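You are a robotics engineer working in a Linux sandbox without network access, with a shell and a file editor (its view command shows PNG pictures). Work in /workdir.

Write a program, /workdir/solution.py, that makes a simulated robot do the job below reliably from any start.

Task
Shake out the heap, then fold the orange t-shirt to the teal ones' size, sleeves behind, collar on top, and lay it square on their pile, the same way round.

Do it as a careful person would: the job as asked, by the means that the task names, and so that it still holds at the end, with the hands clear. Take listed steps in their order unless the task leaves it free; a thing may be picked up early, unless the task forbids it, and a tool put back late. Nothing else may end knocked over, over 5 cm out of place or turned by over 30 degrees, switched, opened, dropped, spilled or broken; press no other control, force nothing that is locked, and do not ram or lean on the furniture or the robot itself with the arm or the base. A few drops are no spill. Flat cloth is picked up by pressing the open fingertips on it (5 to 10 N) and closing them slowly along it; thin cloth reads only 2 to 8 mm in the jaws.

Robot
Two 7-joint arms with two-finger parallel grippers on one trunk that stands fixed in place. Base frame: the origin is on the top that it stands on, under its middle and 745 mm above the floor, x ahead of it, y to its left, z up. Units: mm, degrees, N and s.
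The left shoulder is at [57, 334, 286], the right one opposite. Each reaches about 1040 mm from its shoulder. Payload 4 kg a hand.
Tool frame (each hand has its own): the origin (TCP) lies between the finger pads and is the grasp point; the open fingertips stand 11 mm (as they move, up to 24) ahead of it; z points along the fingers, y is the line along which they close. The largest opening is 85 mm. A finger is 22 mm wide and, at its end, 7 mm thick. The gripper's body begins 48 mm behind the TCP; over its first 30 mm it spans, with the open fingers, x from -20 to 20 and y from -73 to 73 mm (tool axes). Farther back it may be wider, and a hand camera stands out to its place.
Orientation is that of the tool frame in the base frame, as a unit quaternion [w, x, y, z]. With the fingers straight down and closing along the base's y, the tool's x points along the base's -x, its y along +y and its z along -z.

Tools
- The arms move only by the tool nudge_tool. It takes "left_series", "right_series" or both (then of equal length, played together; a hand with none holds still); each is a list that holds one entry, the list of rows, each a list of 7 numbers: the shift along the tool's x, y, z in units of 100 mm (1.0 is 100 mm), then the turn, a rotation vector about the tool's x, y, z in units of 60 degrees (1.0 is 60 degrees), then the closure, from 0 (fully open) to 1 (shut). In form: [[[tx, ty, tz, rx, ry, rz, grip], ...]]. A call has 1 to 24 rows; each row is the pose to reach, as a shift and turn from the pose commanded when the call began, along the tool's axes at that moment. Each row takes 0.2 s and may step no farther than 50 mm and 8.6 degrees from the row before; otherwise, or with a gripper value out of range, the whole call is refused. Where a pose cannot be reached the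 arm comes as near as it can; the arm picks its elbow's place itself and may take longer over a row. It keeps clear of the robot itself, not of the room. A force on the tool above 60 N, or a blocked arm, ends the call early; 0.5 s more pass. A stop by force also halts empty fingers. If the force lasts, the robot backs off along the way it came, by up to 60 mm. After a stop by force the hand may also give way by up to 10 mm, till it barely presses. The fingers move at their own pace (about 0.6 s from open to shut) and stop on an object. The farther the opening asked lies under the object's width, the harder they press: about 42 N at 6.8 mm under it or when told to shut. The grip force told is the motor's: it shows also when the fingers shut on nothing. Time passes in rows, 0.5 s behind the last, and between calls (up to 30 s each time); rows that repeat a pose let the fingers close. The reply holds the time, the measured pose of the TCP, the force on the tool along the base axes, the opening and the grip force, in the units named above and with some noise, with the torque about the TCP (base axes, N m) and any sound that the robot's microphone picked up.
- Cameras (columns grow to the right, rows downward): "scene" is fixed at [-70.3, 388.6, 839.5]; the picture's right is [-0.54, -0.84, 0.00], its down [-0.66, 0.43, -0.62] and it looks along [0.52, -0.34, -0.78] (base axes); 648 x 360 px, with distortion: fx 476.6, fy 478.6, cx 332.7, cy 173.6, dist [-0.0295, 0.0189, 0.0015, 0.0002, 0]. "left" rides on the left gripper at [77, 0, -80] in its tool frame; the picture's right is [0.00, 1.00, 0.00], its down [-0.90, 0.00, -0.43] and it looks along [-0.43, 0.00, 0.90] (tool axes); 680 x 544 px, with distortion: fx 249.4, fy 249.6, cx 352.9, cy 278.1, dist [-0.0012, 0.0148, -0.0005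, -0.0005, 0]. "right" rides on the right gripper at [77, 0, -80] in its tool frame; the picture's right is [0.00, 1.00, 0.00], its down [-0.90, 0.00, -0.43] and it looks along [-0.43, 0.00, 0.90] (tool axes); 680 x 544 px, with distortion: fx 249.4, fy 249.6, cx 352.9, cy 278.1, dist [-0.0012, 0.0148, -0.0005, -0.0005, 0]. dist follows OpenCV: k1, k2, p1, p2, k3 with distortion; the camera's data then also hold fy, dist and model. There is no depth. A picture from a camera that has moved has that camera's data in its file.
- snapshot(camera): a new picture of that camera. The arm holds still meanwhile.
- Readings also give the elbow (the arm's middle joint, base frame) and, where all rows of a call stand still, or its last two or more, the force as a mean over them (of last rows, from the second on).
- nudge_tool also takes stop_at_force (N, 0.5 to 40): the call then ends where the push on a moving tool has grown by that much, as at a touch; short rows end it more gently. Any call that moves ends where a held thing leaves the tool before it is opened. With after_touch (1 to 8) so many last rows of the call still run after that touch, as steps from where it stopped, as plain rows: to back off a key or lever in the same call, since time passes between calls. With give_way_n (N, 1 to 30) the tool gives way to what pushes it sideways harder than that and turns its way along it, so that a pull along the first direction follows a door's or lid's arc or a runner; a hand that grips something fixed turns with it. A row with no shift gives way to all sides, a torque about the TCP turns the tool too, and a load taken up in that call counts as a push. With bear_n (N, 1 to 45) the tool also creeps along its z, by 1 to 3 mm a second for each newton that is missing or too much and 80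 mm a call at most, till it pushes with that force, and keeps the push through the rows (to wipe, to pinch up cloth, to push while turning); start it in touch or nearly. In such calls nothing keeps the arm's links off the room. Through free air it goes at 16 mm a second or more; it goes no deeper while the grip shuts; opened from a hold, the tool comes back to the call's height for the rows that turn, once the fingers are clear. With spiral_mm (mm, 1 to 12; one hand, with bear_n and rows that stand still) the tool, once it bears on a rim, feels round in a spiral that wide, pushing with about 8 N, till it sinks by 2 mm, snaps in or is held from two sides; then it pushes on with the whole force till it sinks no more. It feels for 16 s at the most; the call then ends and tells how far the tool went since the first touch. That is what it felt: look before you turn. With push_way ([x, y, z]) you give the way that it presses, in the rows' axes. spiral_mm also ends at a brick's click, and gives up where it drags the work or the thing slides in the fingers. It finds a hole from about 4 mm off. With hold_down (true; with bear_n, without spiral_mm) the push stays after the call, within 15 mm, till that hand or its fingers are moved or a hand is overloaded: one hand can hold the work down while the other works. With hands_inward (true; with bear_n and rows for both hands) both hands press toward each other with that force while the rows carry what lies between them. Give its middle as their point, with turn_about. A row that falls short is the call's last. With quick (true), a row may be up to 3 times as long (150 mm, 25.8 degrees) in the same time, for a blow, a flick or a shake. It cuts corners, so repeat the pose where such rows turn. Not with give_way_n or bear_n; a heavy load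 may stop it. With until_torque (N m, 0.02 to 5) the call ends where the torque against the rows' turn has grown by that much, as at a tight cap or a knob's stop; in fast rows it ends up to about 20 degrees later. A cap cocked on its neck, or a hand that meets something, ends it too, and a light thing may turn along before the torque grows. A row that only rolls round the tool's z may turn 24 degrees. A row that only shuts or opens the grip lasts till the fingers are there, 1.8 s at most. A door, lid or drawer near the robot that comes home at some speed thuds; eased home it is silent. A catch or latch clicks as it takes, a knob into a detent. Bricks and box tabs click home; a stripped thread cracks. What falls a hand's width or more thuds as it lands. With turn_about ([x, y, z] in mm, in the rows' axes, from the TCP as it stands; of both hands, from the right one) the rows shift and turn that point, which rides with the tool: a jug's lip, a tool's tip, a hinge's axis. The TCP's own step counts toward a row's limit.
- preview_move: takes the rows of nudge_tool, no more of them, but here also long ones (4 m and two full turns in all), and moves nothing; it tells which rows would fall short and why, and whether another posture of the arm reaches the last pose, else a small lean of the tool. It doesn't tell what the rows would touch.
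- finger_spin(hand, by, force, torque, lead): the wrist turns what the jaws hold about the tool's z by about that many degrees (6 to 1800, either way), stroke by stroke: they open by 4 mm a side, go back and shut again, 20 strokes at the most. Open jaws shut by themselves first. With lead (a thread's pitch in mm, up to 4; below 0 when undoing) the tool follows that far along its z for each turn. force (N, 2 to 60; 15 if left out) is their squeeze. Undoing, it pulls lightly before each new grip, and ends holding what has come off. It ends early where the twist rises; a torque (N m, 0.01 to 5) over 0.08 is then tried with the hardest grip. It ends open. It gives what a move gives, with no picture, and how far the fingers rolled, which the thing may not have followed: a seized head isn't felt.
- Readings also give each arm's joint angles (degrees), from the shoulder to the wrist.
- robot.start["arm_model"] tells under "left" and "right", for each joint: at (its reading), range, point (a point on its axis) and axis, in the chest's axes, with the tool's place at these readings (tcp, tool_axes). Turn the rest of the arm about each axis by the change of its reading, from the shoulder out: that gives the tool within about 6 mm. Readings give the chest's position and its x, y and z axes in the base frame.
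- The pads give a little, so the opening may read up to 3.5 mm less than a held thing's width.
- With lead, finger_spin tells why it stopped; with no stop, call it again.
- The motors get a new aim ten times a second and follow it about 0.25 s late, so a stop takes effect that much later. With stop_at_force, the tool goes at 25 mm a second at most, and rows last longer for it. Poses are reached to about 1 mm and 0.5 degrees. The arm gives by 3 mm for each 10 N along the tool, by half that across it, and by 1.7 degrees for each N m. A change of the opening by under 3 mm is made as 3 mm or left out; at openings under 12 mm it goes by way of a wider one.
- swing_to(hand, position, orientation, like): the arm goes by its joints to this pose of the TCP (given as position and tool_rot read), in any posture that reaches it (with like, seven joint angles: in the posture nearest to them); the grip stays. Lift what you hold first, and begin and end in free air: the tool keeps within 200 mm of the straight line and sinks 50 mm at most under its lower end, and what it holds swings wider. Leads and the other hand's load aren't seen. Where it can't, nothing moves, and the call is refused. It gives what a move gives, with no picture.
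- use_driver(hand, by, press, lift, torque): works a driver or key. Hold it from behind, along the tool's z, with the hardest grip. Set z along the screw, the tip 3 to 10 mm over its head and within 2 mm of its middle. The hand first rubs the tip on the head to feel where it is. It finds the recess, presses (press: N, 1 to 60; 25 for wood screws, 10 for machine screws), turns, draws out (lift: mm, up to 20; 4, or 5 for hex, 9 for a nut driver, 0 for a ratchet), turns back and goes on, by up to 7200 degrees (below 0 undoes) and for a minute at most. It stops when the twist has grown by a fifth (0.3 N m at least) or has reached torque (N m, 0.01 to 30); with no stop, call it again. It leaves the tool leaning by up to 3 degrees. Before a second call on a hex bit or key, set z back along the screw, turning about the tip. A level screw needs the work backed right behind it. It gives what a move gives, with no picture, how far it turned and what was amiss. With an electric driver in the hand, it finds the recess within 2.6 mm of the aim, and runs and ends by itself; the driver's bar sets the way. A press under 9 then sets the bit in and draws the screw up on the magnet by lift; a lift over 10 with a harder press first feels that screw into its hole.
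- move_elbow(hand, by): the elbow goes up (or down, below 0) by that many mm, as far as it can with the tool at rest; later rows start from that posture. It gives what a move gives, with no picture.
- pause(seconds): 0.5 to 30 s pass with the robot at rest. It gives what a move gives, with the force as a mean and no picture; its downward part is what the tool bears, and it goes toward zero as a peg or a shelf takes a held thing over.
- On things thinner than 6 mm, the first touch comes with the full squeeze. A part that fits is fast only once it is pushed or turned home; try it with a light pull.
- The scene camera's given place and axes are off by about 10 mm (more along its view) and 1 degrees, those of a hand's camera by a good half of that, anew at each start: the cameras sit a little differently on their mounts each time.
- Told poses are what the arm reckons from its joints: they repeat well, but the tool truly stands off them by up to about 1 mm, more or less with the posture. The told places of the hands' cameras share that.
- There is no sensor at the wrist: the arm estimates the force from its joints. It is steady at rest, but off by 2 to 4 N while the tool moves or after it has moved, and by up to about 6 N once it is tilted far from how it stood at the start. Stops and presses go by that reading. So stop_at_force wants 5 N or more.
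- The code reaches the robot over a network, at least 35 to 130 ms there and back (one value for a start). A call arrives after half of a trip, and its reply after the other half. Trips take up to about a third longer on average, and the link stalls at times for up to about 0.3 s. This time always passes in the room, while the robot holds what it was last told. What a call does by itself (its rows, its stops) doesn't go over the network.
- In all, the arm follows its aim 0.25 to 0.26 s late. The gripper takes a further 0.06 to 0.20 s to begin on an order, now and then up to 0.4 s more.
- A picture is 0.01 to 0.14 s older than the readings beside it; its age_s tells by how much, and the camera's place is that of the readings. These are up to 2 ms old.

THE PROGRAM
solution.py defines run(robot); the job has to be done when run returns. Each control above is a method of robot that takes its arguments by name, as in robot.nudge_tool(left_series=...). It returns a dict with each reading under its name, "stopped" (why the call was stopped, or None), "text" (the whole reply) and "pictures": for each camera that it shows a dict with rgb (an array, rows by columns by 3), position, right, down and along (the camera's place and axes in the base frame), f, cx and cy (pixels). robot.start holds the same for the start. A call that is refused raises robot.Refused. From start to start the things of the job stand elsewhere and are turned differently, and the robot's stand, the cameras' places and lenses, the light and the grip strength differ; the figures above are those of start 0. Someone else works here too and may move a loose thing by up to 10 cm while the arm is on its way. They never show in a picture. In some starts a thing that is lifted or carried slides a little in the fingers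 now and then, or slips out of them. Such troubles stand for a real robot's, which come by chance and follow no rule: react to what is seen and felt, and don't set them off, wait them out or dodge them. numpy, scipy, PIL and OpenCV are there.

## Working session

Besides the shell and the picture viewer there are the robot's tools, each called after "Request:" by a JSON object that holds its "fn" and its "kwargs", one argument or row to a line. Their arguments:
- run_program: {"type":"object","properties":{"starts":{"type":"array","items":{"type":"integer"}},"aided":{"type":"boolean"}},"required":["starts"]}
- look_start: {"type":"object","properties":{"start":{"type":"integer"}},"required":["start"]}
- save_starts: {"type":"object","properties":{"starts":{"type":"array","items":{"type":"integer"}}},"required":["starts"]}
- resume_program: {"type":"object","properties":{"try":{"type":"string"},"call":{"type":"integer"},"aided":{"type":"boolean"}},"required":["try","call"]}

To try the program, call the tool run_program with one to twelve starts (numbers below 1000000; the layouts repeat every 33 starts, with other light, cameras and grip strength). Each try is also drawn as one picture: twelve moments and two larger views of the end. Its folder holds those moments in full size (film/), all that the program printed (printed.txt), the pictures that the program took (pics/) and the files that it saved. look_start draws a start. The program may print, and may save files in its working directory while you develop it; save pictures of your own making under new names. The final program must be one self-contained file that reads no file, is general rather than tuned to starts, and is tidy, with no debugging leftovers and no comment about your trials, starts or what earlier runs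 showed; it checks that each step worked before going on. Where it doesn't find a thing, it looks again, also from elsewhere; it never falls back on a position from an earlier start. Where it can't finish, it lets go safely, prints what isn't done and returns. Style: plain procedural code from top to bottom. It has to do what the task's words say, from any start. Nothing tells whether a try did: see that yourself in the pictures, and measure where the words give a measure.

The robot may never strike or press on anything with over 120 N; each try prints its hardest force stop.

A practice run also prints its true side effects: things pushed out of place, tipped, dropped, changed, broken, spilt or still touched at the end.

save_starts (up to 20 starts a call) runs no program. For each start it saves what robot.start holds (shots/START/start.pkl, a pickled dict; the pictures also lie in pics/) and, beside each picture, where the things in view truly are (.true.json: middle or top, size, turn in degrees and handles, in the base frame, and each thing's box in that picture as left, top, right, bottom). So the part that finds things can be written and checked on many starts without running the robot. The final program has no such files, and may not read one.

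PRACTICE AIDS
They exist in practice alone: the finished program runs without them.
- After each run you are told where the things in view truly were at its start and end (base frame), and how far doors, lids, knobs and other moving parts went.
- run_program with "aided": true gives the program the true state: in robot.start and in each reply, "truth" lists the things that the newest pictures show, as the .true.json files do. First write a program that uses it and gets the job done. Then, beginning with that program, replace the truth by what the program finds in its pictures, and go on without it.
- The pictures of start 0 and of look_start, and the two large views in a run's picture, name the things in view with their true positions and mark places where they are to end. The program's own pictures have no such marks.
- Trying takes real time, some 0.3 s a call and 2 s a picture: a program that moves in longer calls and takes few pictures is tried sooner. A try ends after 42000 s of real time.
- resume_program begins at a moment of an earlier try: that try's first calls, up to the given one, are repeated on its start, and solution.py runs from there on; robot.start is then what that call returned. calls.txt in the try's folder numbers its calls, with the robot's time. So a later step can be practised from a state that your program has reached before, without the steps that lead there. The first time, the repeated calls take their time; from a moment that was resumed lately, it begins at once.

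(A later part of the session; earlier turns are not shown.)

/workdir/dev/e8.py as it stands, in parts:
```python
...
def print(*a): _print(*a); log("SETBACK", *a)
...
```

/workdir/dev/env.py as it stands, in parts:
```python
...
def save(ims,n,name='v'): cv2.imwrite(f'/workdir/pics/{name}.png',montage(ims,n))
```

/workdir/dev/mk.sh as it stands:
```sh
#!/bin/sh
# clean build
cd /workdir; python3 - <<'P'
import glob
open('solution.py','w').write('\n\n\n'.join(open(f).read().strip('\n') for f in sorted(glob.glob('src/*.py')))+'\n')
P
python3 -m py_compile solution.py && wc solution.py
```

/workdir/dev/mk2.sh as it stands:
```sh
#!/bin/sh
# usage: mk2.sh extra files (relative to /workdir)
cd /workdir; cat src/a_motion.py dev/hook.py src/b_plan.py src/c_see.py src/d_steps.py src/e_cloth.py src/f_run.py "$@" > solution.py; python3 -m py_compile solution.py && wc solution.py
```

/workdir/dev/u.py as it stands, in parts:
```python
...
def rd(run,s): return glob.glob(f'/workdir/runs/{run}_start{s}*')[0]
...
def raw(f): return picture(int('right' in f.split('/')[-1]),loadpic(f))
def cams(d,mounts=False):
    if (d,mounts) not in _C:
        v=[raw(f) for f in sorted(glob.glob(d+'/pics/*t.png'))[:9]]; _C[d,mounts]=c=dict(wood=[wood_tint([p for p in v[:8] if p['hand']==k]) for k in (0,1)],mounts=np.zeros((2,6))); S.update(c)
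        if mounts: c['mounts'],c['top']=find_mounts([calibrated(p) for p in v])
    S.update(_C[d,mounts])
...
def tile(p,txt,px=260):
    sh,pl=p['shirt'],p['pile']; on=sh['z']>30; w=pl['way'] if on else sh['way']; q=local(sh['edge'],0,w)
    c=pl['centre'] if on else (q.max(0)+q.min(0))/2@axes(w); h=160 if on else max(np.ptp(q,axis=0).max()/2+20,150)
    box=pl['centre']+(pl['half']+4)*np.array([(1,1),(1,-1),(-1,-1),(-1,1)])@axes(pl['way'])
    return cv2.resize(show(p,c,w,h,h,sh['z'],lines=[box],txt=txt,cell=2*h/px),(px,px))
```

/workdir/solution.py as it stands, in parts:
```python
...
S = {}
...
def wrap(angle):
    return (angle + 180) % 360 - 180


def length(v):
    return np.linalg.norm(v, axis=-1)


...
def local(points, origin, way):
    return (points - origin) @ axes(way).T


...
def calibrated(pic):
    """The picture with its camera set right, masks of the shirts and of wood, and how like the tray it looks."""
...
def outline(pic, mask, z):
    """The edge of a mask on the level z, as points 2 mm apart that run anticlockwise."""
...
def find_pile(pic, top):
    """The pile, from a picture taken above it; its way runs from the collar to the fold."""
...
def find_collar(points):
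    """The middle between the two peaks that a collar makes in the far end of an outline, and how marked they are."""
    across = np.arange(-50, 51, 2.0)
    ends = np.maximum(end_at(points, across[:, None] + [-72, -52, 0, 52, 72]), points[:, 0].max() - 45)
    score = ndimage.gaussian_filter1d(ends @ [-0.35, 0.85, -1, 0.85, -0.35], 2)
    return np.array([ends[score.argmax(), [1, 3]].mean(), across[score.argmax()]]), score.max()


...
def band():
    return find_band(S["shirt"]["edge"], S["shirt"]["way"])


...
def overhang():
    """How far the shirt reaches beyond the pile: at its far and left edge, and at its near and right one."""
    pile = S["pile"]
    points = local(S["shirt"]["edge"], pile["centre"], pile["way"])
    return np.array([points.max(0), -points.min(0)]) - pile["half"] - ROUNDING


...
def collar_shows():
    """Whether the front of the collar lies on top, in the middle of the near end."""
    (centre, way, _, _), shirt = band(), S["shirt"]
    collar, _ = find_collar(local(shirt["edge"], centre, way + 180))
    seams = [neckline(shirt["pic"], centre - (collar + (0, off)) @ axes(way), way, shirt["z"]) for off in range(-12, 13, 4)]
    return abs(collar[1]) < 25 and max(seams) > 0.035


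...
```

```bash
cd /workdir && cat > dev/c1.py <<'E'
# usage: RUN [starts] ; measures the end state of CLEAN runs from their pictures -> pics/v.png
exec(open('/workdir/dev/u.py').read())
run=sys.argv[1]; ims=[]
for d in [rd(run,s) for s in sys.argv[2:]] or sorted(glob.glob(f'/workdir/runs/{run}_start*')):
    s=d.split('start')[1]; cams(d,True); fs=sorted(glob.glob(d+'/pics/*t.png')); top=S['top']; S['shirt']={}
    P=find_pile(calibrated(raw(fs[8])),top); V=[calibrated(raw(f)) for f in fs[-16:]]; pile=best=None; n=0
    for v in V:
        if v['place'][2]<300: continue
        if v['teal'].sum()>12000 and best is None:
            f=find_pile(v,top)
            if np.abs(f['half']-P['half']).max()<5: pile=dict(P,centre=f['centre'],way=P['way']+wrap(2*(f['way']-P['way']))/2); continue
        if pile and v['orange'].sum()>9000:
            e=outline(v,v['orange'],top+18)
            if length(e.mean(0)-pile['centre'])<30 and v['place'][2]<395: best=v,e; n+=1
    if not best: print(s,'NOT ON PILE',open(d+'/printed.txt').read()[-200:]); continue
    S['pile']=pile; S['shirt']=sh=dict(pic=best[0],edge=best[1],way=pile['way'],z=top+18); c,w,t,h=band(); b=overhang().T.round().astype(int)
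    col=-find_collar(local(sh['edge'],pile['centre'],pile['way']+180))[0][1]
    print(s,'views',n,'size %.0fx%.0f'%(t,np.ptp(local(sh['edge'],c,w)[:,1])),h.sum(0)[::2].round().astype(int).tolist(),'beyond',b.ravel().tolist(),'ang %.1f collar %.0f'%(wrap(w-pile['way']),col),collar_shows())
    ims.append(tile(dict(best[0],shirt=sh,pile=pile),s,260))
save(ims,6)
E
python3 dev/c1.py 029 331 330 352; sh dev/mk2.sh dev/e8.py; OMP_NUM_THREADS=1 python3 dev/dry2.py 31 22 1 | grep -v "collar is not"; sh dev/mk.sh; mkdir -p old/030; cp src/*.py solution.py old/030/
```

```text
331 NOT ON PILE 
330 NOT ON PILE 
352 NOT ON PILE 
 1465  9280 68844 solution.py
31 cpu 14 t 163 sw 9 start(-j2 6) tray() pile(lean 32 -j2 -1)
22 cpu 13 t 169 sw 8 start(-j2 6) tray(sL 271) shake(-j2 5) pile(-j2 -1)
1 cpu 10 t 131 sw 7 start(-j2 6) flat(lean 34) pile(lean 33) tray()
 1403  8912 65031 solution.pyTraceback (most recent call last):
  File "/workdir/dev/c1.py", line 20, in <module>
    save(ims,6)
    ~~~~^^^^^^^
  File "<string>", line 20, in save
  File "/workdir/dev/util.py", line 21, in montage
    h=max(i.shape[0] for i in ims); w=max(i.shape[1] for i in ims)
ValueError: max() iterable argument is empty
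```

```bash
cd /workdir && python3 - <<'E'
exec(open('/workdir/dev/u.py').read())
d=rd('029',330); cams(d,True); fs=sorted(glob.glob(d+'/pics/*t.png'))
for f in fs[-13:]:
    v=calibrated(raw(f)); print(f[-14:],v['place'].round(),v['teal'].sum(),v['orange'].sum())
E
```

```text
/169_right.png [158. 207. 222.] 0 75087
/178_right.png [399.  16. 407.] 0 18168
s/182_left.png [639. 279. 438.] 16549 0
s/188_left.png [419. 167. 204.] 0 15034
/189_right.png [281.  47. 230.] 0 62471
s/199_left.png [639. 280. 408.] 172 22703
s/204_left.png [722. 411. 239.] 3322 0
s/210_left.png [639. 273. 409.] 153 23014
s/215_left.png [724. 409. 237.] 3499 0
s/220_left.png [639. 271. 409.] 158 22956
s/225_left.png [642. 282. 440.] 149 18893
/230_right.png [449. 183. 211.] 0 39001
s/240_left.png [483. 262. 440.] 141 19112
```

```bash
cd /workdir && sed -i "s/v\['place'\]\[2\]<395/v['place'][2]<424/" dev/c1.py && python3 dev/c1.py 029 331 330 352; cmp solution.py old/030/solution.py
```

```text
331 views 2 size 231x203 [191, 202, 190, 186, 179] beyond [-7, 9, 8, 9] ang 1.0 collar 14 True
330 views 3 size 230x200 [179, 193, 190, 178, 167] beyond [5, -1, 3, 10] ang 3.5 collar -22 True
352 views 1 size 224x185 [151, 169, 175, 167, 166] beyond [4, 2, -7, -5] ang 7.2 collar -18 True
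```

Request:
{"fn": "run_program", "kwargs": {
  "starts": [356,357,360,364,365,366,370,376,386,387,391,394]
}}

```text
start 356: the program ran to its end; ended at 255 s after 140 calls; force stops 0; side effects: none; picture: runs/030_start356/film.png
truly, at the start (base frame, mm): orange t-shirt middle [334.0, -103.0, 31.0], its own corners (two of the hem, then the upper outer ends) [[364.0, -88.0, 8.0], [338.0, -85.0, 1.0], [265.0, -26.0, 1.0], [374.0, -199.0, 2.0]], the middle of its top edge [293.0, -126.0, 2.0], 22% lying open; folded teal t-shirt middle [318.0, 275.0, 36.0], turned 119.0 degrees; folded teal t-shirt middle [316.0, 287.0, 15.0], turned 116.0 degrees; linen tray middle [317.0, 280.0, 6.0], turned 117.0 degrees
truly, at the end (base frame, mm): orange t-shirt middle [329.0, 282.0, 62.0], its own corners (two of the hem, then the upper outer ends) [[285.0, 206.0, 52.0], [236.0, 305.0, 49.0], [301.0, 280.0, 72.0], [320.0, 275.0, 51.0]], the middle of its top edge [224.0, 190.0, 40.0], 30% lying open; folded teal t-shirt middle [318.0, 275.0, 36.0], turned 119.0 degrees; folded teal t-shirt middle [316.0, 287.0, 15.0], turned 116.0 degrees; linen tray middle [317.0, 280.0, 6.0], turned 117.0 degrees
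truly, parts that move: balcony door left sash slides from 0 (shut) to 600 (open) mm: 0 at the start, 0 to 0 on the way, 0 at the end
Not done: the collar is not seen in the middle on top.

start 357: the program ran to its end; ended at 243 s after 128 calls; force stops 0; side effects: none; picture: runs/030_start357/film.png
truly, at the start (base frame, mm): orange t-shirt middle [297.0, 41.0, 31.0], its own corners (two of the hem, then the upper outer ends) [[326.0, 59.0, 8.0], [299.0, 60.0, 1.0], [222.0, 114.0, 1.0], [344.0, -51.0, 2.0]], the middle of its top edge [257.0, 16.0, 2.0], 21% lying open; folded teal t-shirt middle [305.0, 338.0, 36.0], turned 69.0 degrees; folded teal t-shirt middle [310.0, 342.0, 15.0], turned 67.0 degrees; linen tray middle [307.0, 342.0, 6.0], turned 68.0 degrees
truly, at the end (base frame, mm): orange t-shirt middle [317.0, 329.0, 63.0], its own corners (two of the hem, then the upper outer ends) [[224.0, 336.0, 56.0], [253.0, 394.0, 50.0], [270.0, 298.0, 74.0], [316.0, 360.0, 67.0]], the middle of its top edge [196.0, 364.0, 48.0], 27% lying open; folded teal t-shirt middle [305.0, 338.0, 36.0], turned 69.0 degrees; folded teal t-shirt middle [310.0, 342.0, 15.0], turned 67.0 degrees; linen tray middle [307.0, 342.0, 6.0], turned 68.0 degrees
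truly, parts that move: balcony door left sash slides from 0 (shut) to 600 (open) mm: 0 at the start, 0 to 0 on the way, 0 at the end

start 360: the program ran to its end; ended at 233 s after 134 calls; force stops 0; side effects: none; picture: runs/030_start360/film.png
truly, at the start (base frame, mm): orange t-shirt middle [315.0, 13.0, 31.0], its own corners (two of the hem, then the upper outer ends) [[348.0, 17.0, 8.0], [324.0, 29.0, 1.0], [276.0, 109.0, 1.0], [320.0, -91.0, 2.0]], the middle of its top edge [268.0, 5.0, 2.0], 21% lying open; folded teal t-shirt middle [374.0, 383.0, 36.0], turned 83.0 degrees; folded teal t-shirt middle [377.0, 398.0, 15.0], turned 80.0 degrees; linen tray middle [376.0, 388.0, 6.0], turned 82.0 degrees
truly, at the end (base frame, mm): orange t-shirt middle [394.0, 382.0, 63.0], its own corners (two of the hem, then the upper outer ends) [[302.0, 334.0, 53.0], [309.0, 417.0, 48.0], [374.0, 334.0, 70.0], [383.0, 418.0, 66.0]], the middle of its top edge [274.0, 393.0, 48.0], 25% lying open; folded teal t-shirt middle [374.0, 383.0, 36.0], turned 83.0 degrees; folded teal t-shirt middle [377.0, 398.0, 15.0], turned 80.0 degrees; linen tray middle [376.0, 388.0, 6.0], turned 82.0 degrees; balcony door left sash middle [212.0, -541.0, 362.0], slid to 0.0 (shut 0.0, open 600.0)
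truly, parts that move: balcony door left sash slides from 0 (shut) to 600 (open) mm: 0 at the start, 0 to 0 on the way, 0 at the end

start 364: the program ran to its end; ended at 251 s after 136 calls; force stops 0; side effects: none; picture: runs/030_start364/film.png
truly, at the start (base frame, mm): orange t-shirt middle [367.0, -41.0, 31.0], its own corners (two of the hem, then the upper outer ends) [[400.0, -36.0, 8.0], [376.0, -25.0, 1.0], [326.0, 54.0, 1.0], [374.0, -144.0, 2.0]], the middle of its top edge [320.0, -50.0, 2.0], 21% lying open; folded teal t-shirt middle [352.0, 251.0, 36.0], turned 97.0 degrees; folded teal t-shirt middle [350.0, 256.0, 15.0], turned 94.0 degrees; linen tray middle [353.0, 257.0, 6.0], turned 95.0 degrees
truly, at the end (base frame, mm): orange t-shirt middle [358.0, 256.0, 63.0], its own corners (two of the hem, then the upper outer ends) [[275.0, 181.0, 55.0], [266.0, 308.0, 60.0], [331.0, 214.0, 69.0], [316.0, 268.0, 73.0]], the middle of its top edge [252.0, 241.0, 49.0], 27% lying open; folded teal t-shirt middle [352.0, 251.0, 36.0], turned 97.0 degrees; folded teal t-shirt middle [350.0, 256.0, 15.0], turned 94.0 degrees; linen tray middle [353.0, 257.0, 6.0], turned 95.0 degrees
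truly, parts that move: balcony door left sash slides from 0 (shut) to 600 (open) mm: 0 at the start, 0 to 0 on the way, 0 at the end
Not done: the collar is not seen in the middle on top.

start 365: the program ran to its end; ended at 284 s after 175 calls; force stops 0; side effects: none; picture: runs/030_start365/film.png
truly, at the start (base frame, mm): orange t-shirt middle [200.0, -153.0, 31.0], its own corners (two of the hem, then the upper outer ends) [[232.0, -163.0, 8.0], [215.0, -142.0, 1.0], [205.0, -49.0, 1.0], [161.0, -249.0, 2.0]], the middle of its top edge [154.0, -140.0, 2.0], 21% lying open; folded teal t-shirt middle [412.0, 49.0, 36.0], turned 25.0 degrees; folded teal t-shirt middle [419.0, 49.0, 15.0], turned 22.0 degrees; linen tray middle [417.0, 50.0, 6.0], turned 24.0 degrees
truly, at the end (base frame, mm): orange t-shirt middle [429.0, 37.0, 59.0], its own corners (two of the hem, then the upper outer ends) [[295.0, 61.0, 7.0], [439.0, 142.0, 54.0], [438.0, 34.0, 56.0], [448.0, 43.0, 54.0]], the middle of its top edge [390.0, 159.0, 48.0], 31% lying open; folded teal t-shirt middle [411.0, 52.0, 36.0], turned 25.0 degrees; linen tray middle [417.0, 53.0, 6.0], turned 24.0 degrees

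start 366: the program ran to its end; ended at 298 s after 183 calls; force stops 0; side effects: none; picture: runs/030_start366/film.png
truly, at the start (base frame, mm): orange t-shirt middle [185.0, -140.0, 31.0], its own corners (two of the hem, then the upper outer ends) [[218.0, -146.0, 8.0], [200.0, -127.0, 1.0], [179.0, -36.0, 1.0], [158.0, -240.0, 2.0]], the middle of its top edge [139.0, -132.0, 2.0], 22% lying open; folded teal t-shirt middle [431.0, 57.0, 36.0], turned 65.0 degrees; folded teal t-shirt middle [434.0, 63.0, 15.0], turned 63.0 degrees; linen tray middle [435.0, 61.0, 6.0], turned 64.0 degrees
truly, at the end (base frame, mm): orange t-shirt middle [432.0, 51.0, 63.0], its own corners (two of the hem, then the upper outer ends) [[332.0, 41.0, 63.0], [359.0, 128.0, 53.0], [434.0, 27.0, 63.0], [425.0, 92.0, 63.0]], the middle of its top edge [327.0, 91.0, 48.0], 26% lying open; folded teal t-shirt middle [428.0, 58.0, 36.0], turned 66.0 degrees; folded teal t-shirt middle [431.0, 64.0, 15.0], turned 63.0 degrees; linen tray middle [431.0, 62.0, 6.0], turned 65.0 degrees

start 370: the program ran to its end; ended at 315 s after 195 calls; force stops 0; side effects: none; picture: runs/030_start370/film.png
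truly, at the start (base frame, mm): orange t-shirt middle [228.0, -39.0, 31.0], its own corners (two of the hem, then the upper outer ends) [[259.0, -52.0, 8.0], [245.0, -30.0, 1.0], [243.0, 64.0, 1.0], [181.0, -131.0, 2.0]], the middle of its top edge [184.0, -22.0, 2.0], 21% lying open; folded teal t-shirt middle [414.0, 187.0, 36.0], turned 62.0 degrees; folded teal t-shirt middle [415.0, 191.0, 15.0], turned 59.0 degrees; linen tray middle [417.0, 191.0, 6.0], turned 61.0 degrees
truly, at the end (base frame, mm): orange t-shirt middle [428.0, 179.0, 62.0], its own corners (two of the hem, then the upper outer ends) [[340.0, 183.0, 56.0], [389.0, 260.0, 49.0], [415.0, 158.0, 72.0], [388.0, 224.0, 60.0]], the middle of its top edge [317.0, 233.0, 48.0], 28% lying open; folded teal t-shirt middle [417.0, 187.0, 36.0], turned 61.0 degrees; folded teal t-shirt middle [417.0, 191.0, 15.0], turned 59.0 degrees; linen tray middle [420.0, 191.0, 6.0], turned 60.0 degrees

start 376: the program ran to its end; ended at 236 s after 132 calls; force stops 0; side effects: none; picture: runs/030_start376/film.png
truly, at the start (base frame, mm): orange t-shirt middle [385.0, 89.0, 31.0], its own corners (two of the hem, then the upper outer ends) [[409.0, 112.0, 8.0], [383.0, 108.0, 1.0], [296.0, 144.0, 1.0], [450.0, 9.0, 2.0]], the middle of its top edge [352.0, 56.0, 2.0], 21% lying open; folded teal t-shirt middle [360.0, 404.0, 36.0], turned 70.0 degrees; folded teal t-shirt middle [365.0, 409.0, 15.0], turned 67.0 degrees; linen tray middle [363.0, 409.0, 6.0], turned 68.0 degrees
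truly, at the end (base frame, mm): orange t-shirt middle [376.0, 400.0, 63.0], its own corners (two of the hem, then the upper outer ends) [[301.0, 381.0, 57.0], [334.0, 475.0, 54.0], [330.0, 374.0, 76.0], [318.0, 396.0, 52.0]], the middle of its top edge [258.0, 448.0, 48.0], 28% lying open; folded teal t-shirt middle [360.0, 404.0, 36.0], turned 70.0 degrees; folded teal t-shirt middle [365.0, 409.0, 15.0], turned 67.0 degrees; linen tray middle [363.0, 409.0, 6.0], turned 68.0 degrees; balcony door left sash middle [261.0, -541.0, 362.0], slid to 0.0 (shut 0.0, open 600.0)
truly, parts that move: balcony door left sash slides from 0 (shut) to 600 (open) mm: 0 at the start, 0 to 0 on the way, 0 at the end

start 386: the program ran to its end; ended at 76 s after 41 calls; force stops 1, the hardest at 92 N; side effects: linen tray was pushed out of place; picture: runs/030_start386/film.png
truly, at the start (base frame, mm): orange t-shirt middle [166.0, -194.0, 31.0], its own corners (two of the hem, then the upper outer ends) [[200.0, -195.0, 8.0], [178.0, -179.0, 1.0], [143.0, -93.0, 1.0], [155.0, -297.0, 2.0]], the middle of its top edge [119.0, -194.0, 2.0], 22% lying open; folded teal t-shirt middle [396.0, 33.0, 36.0], turned 51.0 degrees; folded teal t-shirt middle [398.0, 38.0, 15.0], turned 49.0 degrees; linen tray middle [400.0, 37.0, 6.0], turned 50.0 degrees
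truly, at the end (base frame, mm): orange t-shirt middle [166.0, -194.0, 31.0], its own corners (two of the hem, then the upper outer ends) [[200.0, -195.0, 8.0], [178.0, -179.0, 1.0], [143.0, -93.0, 1.0], [155.0, -297.0, 2.0]], the middle of its top edge [119.0, -194.0, 2.0], 22% lying open
Not done: the job is broken off, as an arm has met something unforeseen (stopped in row 2 (right hand): the force on the tool passed its limit at 92 N (the readings are from after the stop); the commanded pose is now the measured one).

start 387: the program ran to its end; ended at 260 s after 147 calls; force stops 0; side effects: none; picture: runs/030_start387/film.png
truly, at the start (base frame, mm): orange t-shirt middle [422.0, -30.0, 31.0], its own corners (two of the hem, then the upper outer ends) [[453.0, -16.0, 8.0], [426.0, -12.0, 1.0], [355.0, 49.0, 1.0], [459.0, -127.0, 2.0]], the middle of its top edge [380.0, -52.0, 2.0], 21% lying open; folded teal t-shirt middle [384.0, 276.0, 36.0], turned 103.0 degrees; folded teal t-shirt middle [382.0, 278.0, 15.0], turned 101.0 degrees; linen tray middle [384.0, 281.0, 6.0], turned 102.0 degrees
truly, at the end (base frame, mm): orange t-shirt middle [397.0, 279.0, 61.0], its own corners (two of the hem, then the upper outer ends) [[345.0, 190.0, 52.0], [296.0, 320.0, 53.0], [344.0, 259.0, 54.0], [377.0, 307.0, 52.0]], the middle of its top edge [282.0, 256.0, 48.0], 28% lying open; folded teal t-shirt middle [384.0, 276.0, 36.0], turned 104.0 degrees; folded teal t-shirt middle [382.0, 278.0, 15.0], turned 101.0 degrees; linen tray middle [384.0, 281.0, 6.0], turned 102.0 degrees
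truly, parts that move: balcony door left sash slides from 0 (shut) to 600 (open) mm: 0 at the start, 0 to 0 on the way, 0 at the end

start 391: the program ran to its end; ended at 241 s after 131 calls; force stops 0; side effects: none; picture: runs/030_start391/film.png
truly, at the start (base frame, mm): orange t-shirt middle [393.0, -122.0, 31.0], its own corners (two of the hem, then the upper outer ends) [[426.0, -116.0, 8.0], [402.0, -105.0, 1.0], [350.0, -27.0, 1.0], [402.0, -225.0, 2.0]], the middle of its top edge [346.0, -131.0, 2.0], 21% lying open; folded teal t-shirt middle [377.0, 199.0, 36.0], turned 109.0 degrees; folded teal t-shirt middle [375.0, 204.0, 15.0], turned 106.0 degrees; linen tray middle [377.0, 204.0, 6.0], turned 107.0 degrees; balcony door left sash middle [262.0, -691.0, 362.0], slid to 0.0 (shut 0.0, open 600.0)
truly, at the end (base frame, mm): orange t-shirt middle [390.0, 188.0, 63.0], its own corners (two of the hem, then the upper outer ends) [[338.0, 106.0, 49.0], [298.0, 230.0, 51.0], [360.0, 152.0, 74.0], [391.0, 186.0, 62.0]], the middle of its top edge [278.0, 154.0, 48.0], 28% lying open; folded teal t-shirt middle [386.0, 182.0, 36.0], turned 105.0 degrees; folded teal t-shirt middle [384.0, 185.0, 15.0], turned 103.0 degrees; linen tray middle [386.0, 188.0, 6.0], turned 104.0 degrees
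truly, parts that move: balcony door left sash slides from 0 (shut) to 600 (open) mm: 0 at the start, 0 to 0 on the way, 0 at the end

start 394: the program ran to its end; ended at 282 s after 179 calls; force stops 0; side effects: none; picture: runs/030_start394/film.png
truly, at the start (base frame, mm): orange t-shirt middle [320.0, 101.0, 31.0], its own corners (two of the hem, then the upper outer ends) [[354.0, 100.0, 8.0], [332.0, 115.0, 1.0], [298.0, 202.0, 1.0], [308.0, -2.0, 2.0]], the middle of its top edge [273.0, 101.0, 2.0], 21% lying open; folded teal t-shirt middle [314.0, 346.0, 36.0], turned 98.0 degrees; folded teal t-shirt middle [312.0, 349.0, 15.0], turned 95.0 degrees; linen tray middle [314.0, 351.0, 6.0], turned 97.0 degrees
truly, at the end (base frame, mm): orange t-shirt middle [326.0, 350.0, 64.0], its own corners (two of the hem, then the upper outer ends) [[240.0, 276.0, 50.0], [242.0, 377.0, 52.0], [312.0, 340.0, 69.0], [299.0, 372.0, 62.0]], the middle of its top edge [214.0, 327.0, 48.0], 27% lying open; folded teal t-shirt middle [313.0, 344.0, 36.0], turned 98.0 degrees; folded teal t-shirt middle [311.0, 347.0, 15.0], turned 96.0 degrees; linen tray middle [314.0, 349.0, 6.0], turned 97.0 degrees; balcony door left sash middle [211.0, -541.0, 362.0], slid to 0.0 (shut 0.0, open 600.0)
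truly, parts that move: balcony door left sash slides from 0 (shut) to 600 (open) mm: 0 at the start, 0 to 0 on the way, 0 at the end
```

```bash
cd /workdir && ls && ls runs | tail -30 && wc -l src/*.py solution.py && cat dev/mk.sh dev/mk2.sh && python3 dev/c1.py 030
```

```text
__pycache__
dev
log.txt
old
pics
runs
shots
solution.py
src
start0
024_start322
024_start328
025_start297
026_start302
027_start302
028_start302
029_start330
029_start331
029_start334
029_start336
029_start339
029_start341
029_start343
029_start344
029_start346
029_start349
029_start351
029_start352
030_start356
030_start357
030_start360
030_start364
030_start365
030_start366
030_start370
030_start376
030_start386
030_start387
030_start391
030_start394
   203 src/a_motion.py
   244 src/b_plan.py
   267 src/c_see.py
   296 src/d_steps.py
   301 src/e_cloth.py
    91 src/f_run.py
  1403 solution.py
  2805 total
#!/bin/sh
# clean build
cd /workdir; python3 - <<'P'
import glob
open('solution.py','w').write('\n\n\n'.join(open(f).read().strip('\n') for f in sorted(glob.glob('src/*.py')))+'\n')
P
python3 -m py_compile solution.py && wc solution.py
#!/bin/sh
# usage: mk2.sh extra files (relative to /workdir)
cd /workdir; cat src/a_motion.py dev/hook.py src/b_plan.py src/c_see.py src/d_steps.py src/e_cloth.py src/f_run.py "$@" > solution.py; python3 -m py_compile solution.py && wc solution.py
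356 views 2 size 245x200 [169, 200, 196, 185, 173] beyond [-3, 17, 9, 5] ang -0.4 collar -26 False
357 views 1 size 235x178 [161, 175, 173, 174, 172] beyond [-2, 9, -9, 3] ang 1.8 collar -14 True
360 views 1 size 234x182 [153, 172, 171, 174, 177] beyond [1, 3, -3, 0] ang 1.5 collar -2 True
364 views 1 size 218x203 [195, 200, 192, 186, 177] beyond [-11, -2, 9, 6] ang -1.0 collar -0 False
365 views 2 size 239x207 [171, 197, 202, 200, 196] beyond [1, 5, 11, 5] ang -5.8 collar 26 True
366 views 2 size 218x186 [180, 182, 180, 175, 165] beyond [-11, 1, -7, 6] ang 1.5 collar -6 True
370 views 4 size 239x205 [176, 196, 198, 194, 187] beyond [-1, 2, 4, 12] ang 5.1 collar -10 True
376 views 1 size 236x198 [184, 198, 189, 188, 179] beyond [-1, 6, 4, 5] ang -0.2 collar 4 TrueTraceback (most recent call last):
  File "/workdir/dev/c1.py", line 10, in <module>
    f=find_pile(v,top)
  File "/workdir/src/c_see.py", line 185, in find_pile
    require(half[1] > half[0] / 2, "what looks teal is no pile of shirts")
    ~~~~~~~^^^^^^^^^^^^^^^^^^^^^^^^^^^^^^^^^^^^^^^^^^^^^^^^^^^^^^^^^^^^^^^
  File "/workdir/src/a_motion.py", line 38, in require
    raise Setback(trouble)
Setback: what looks teal is no pile of shirts
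```

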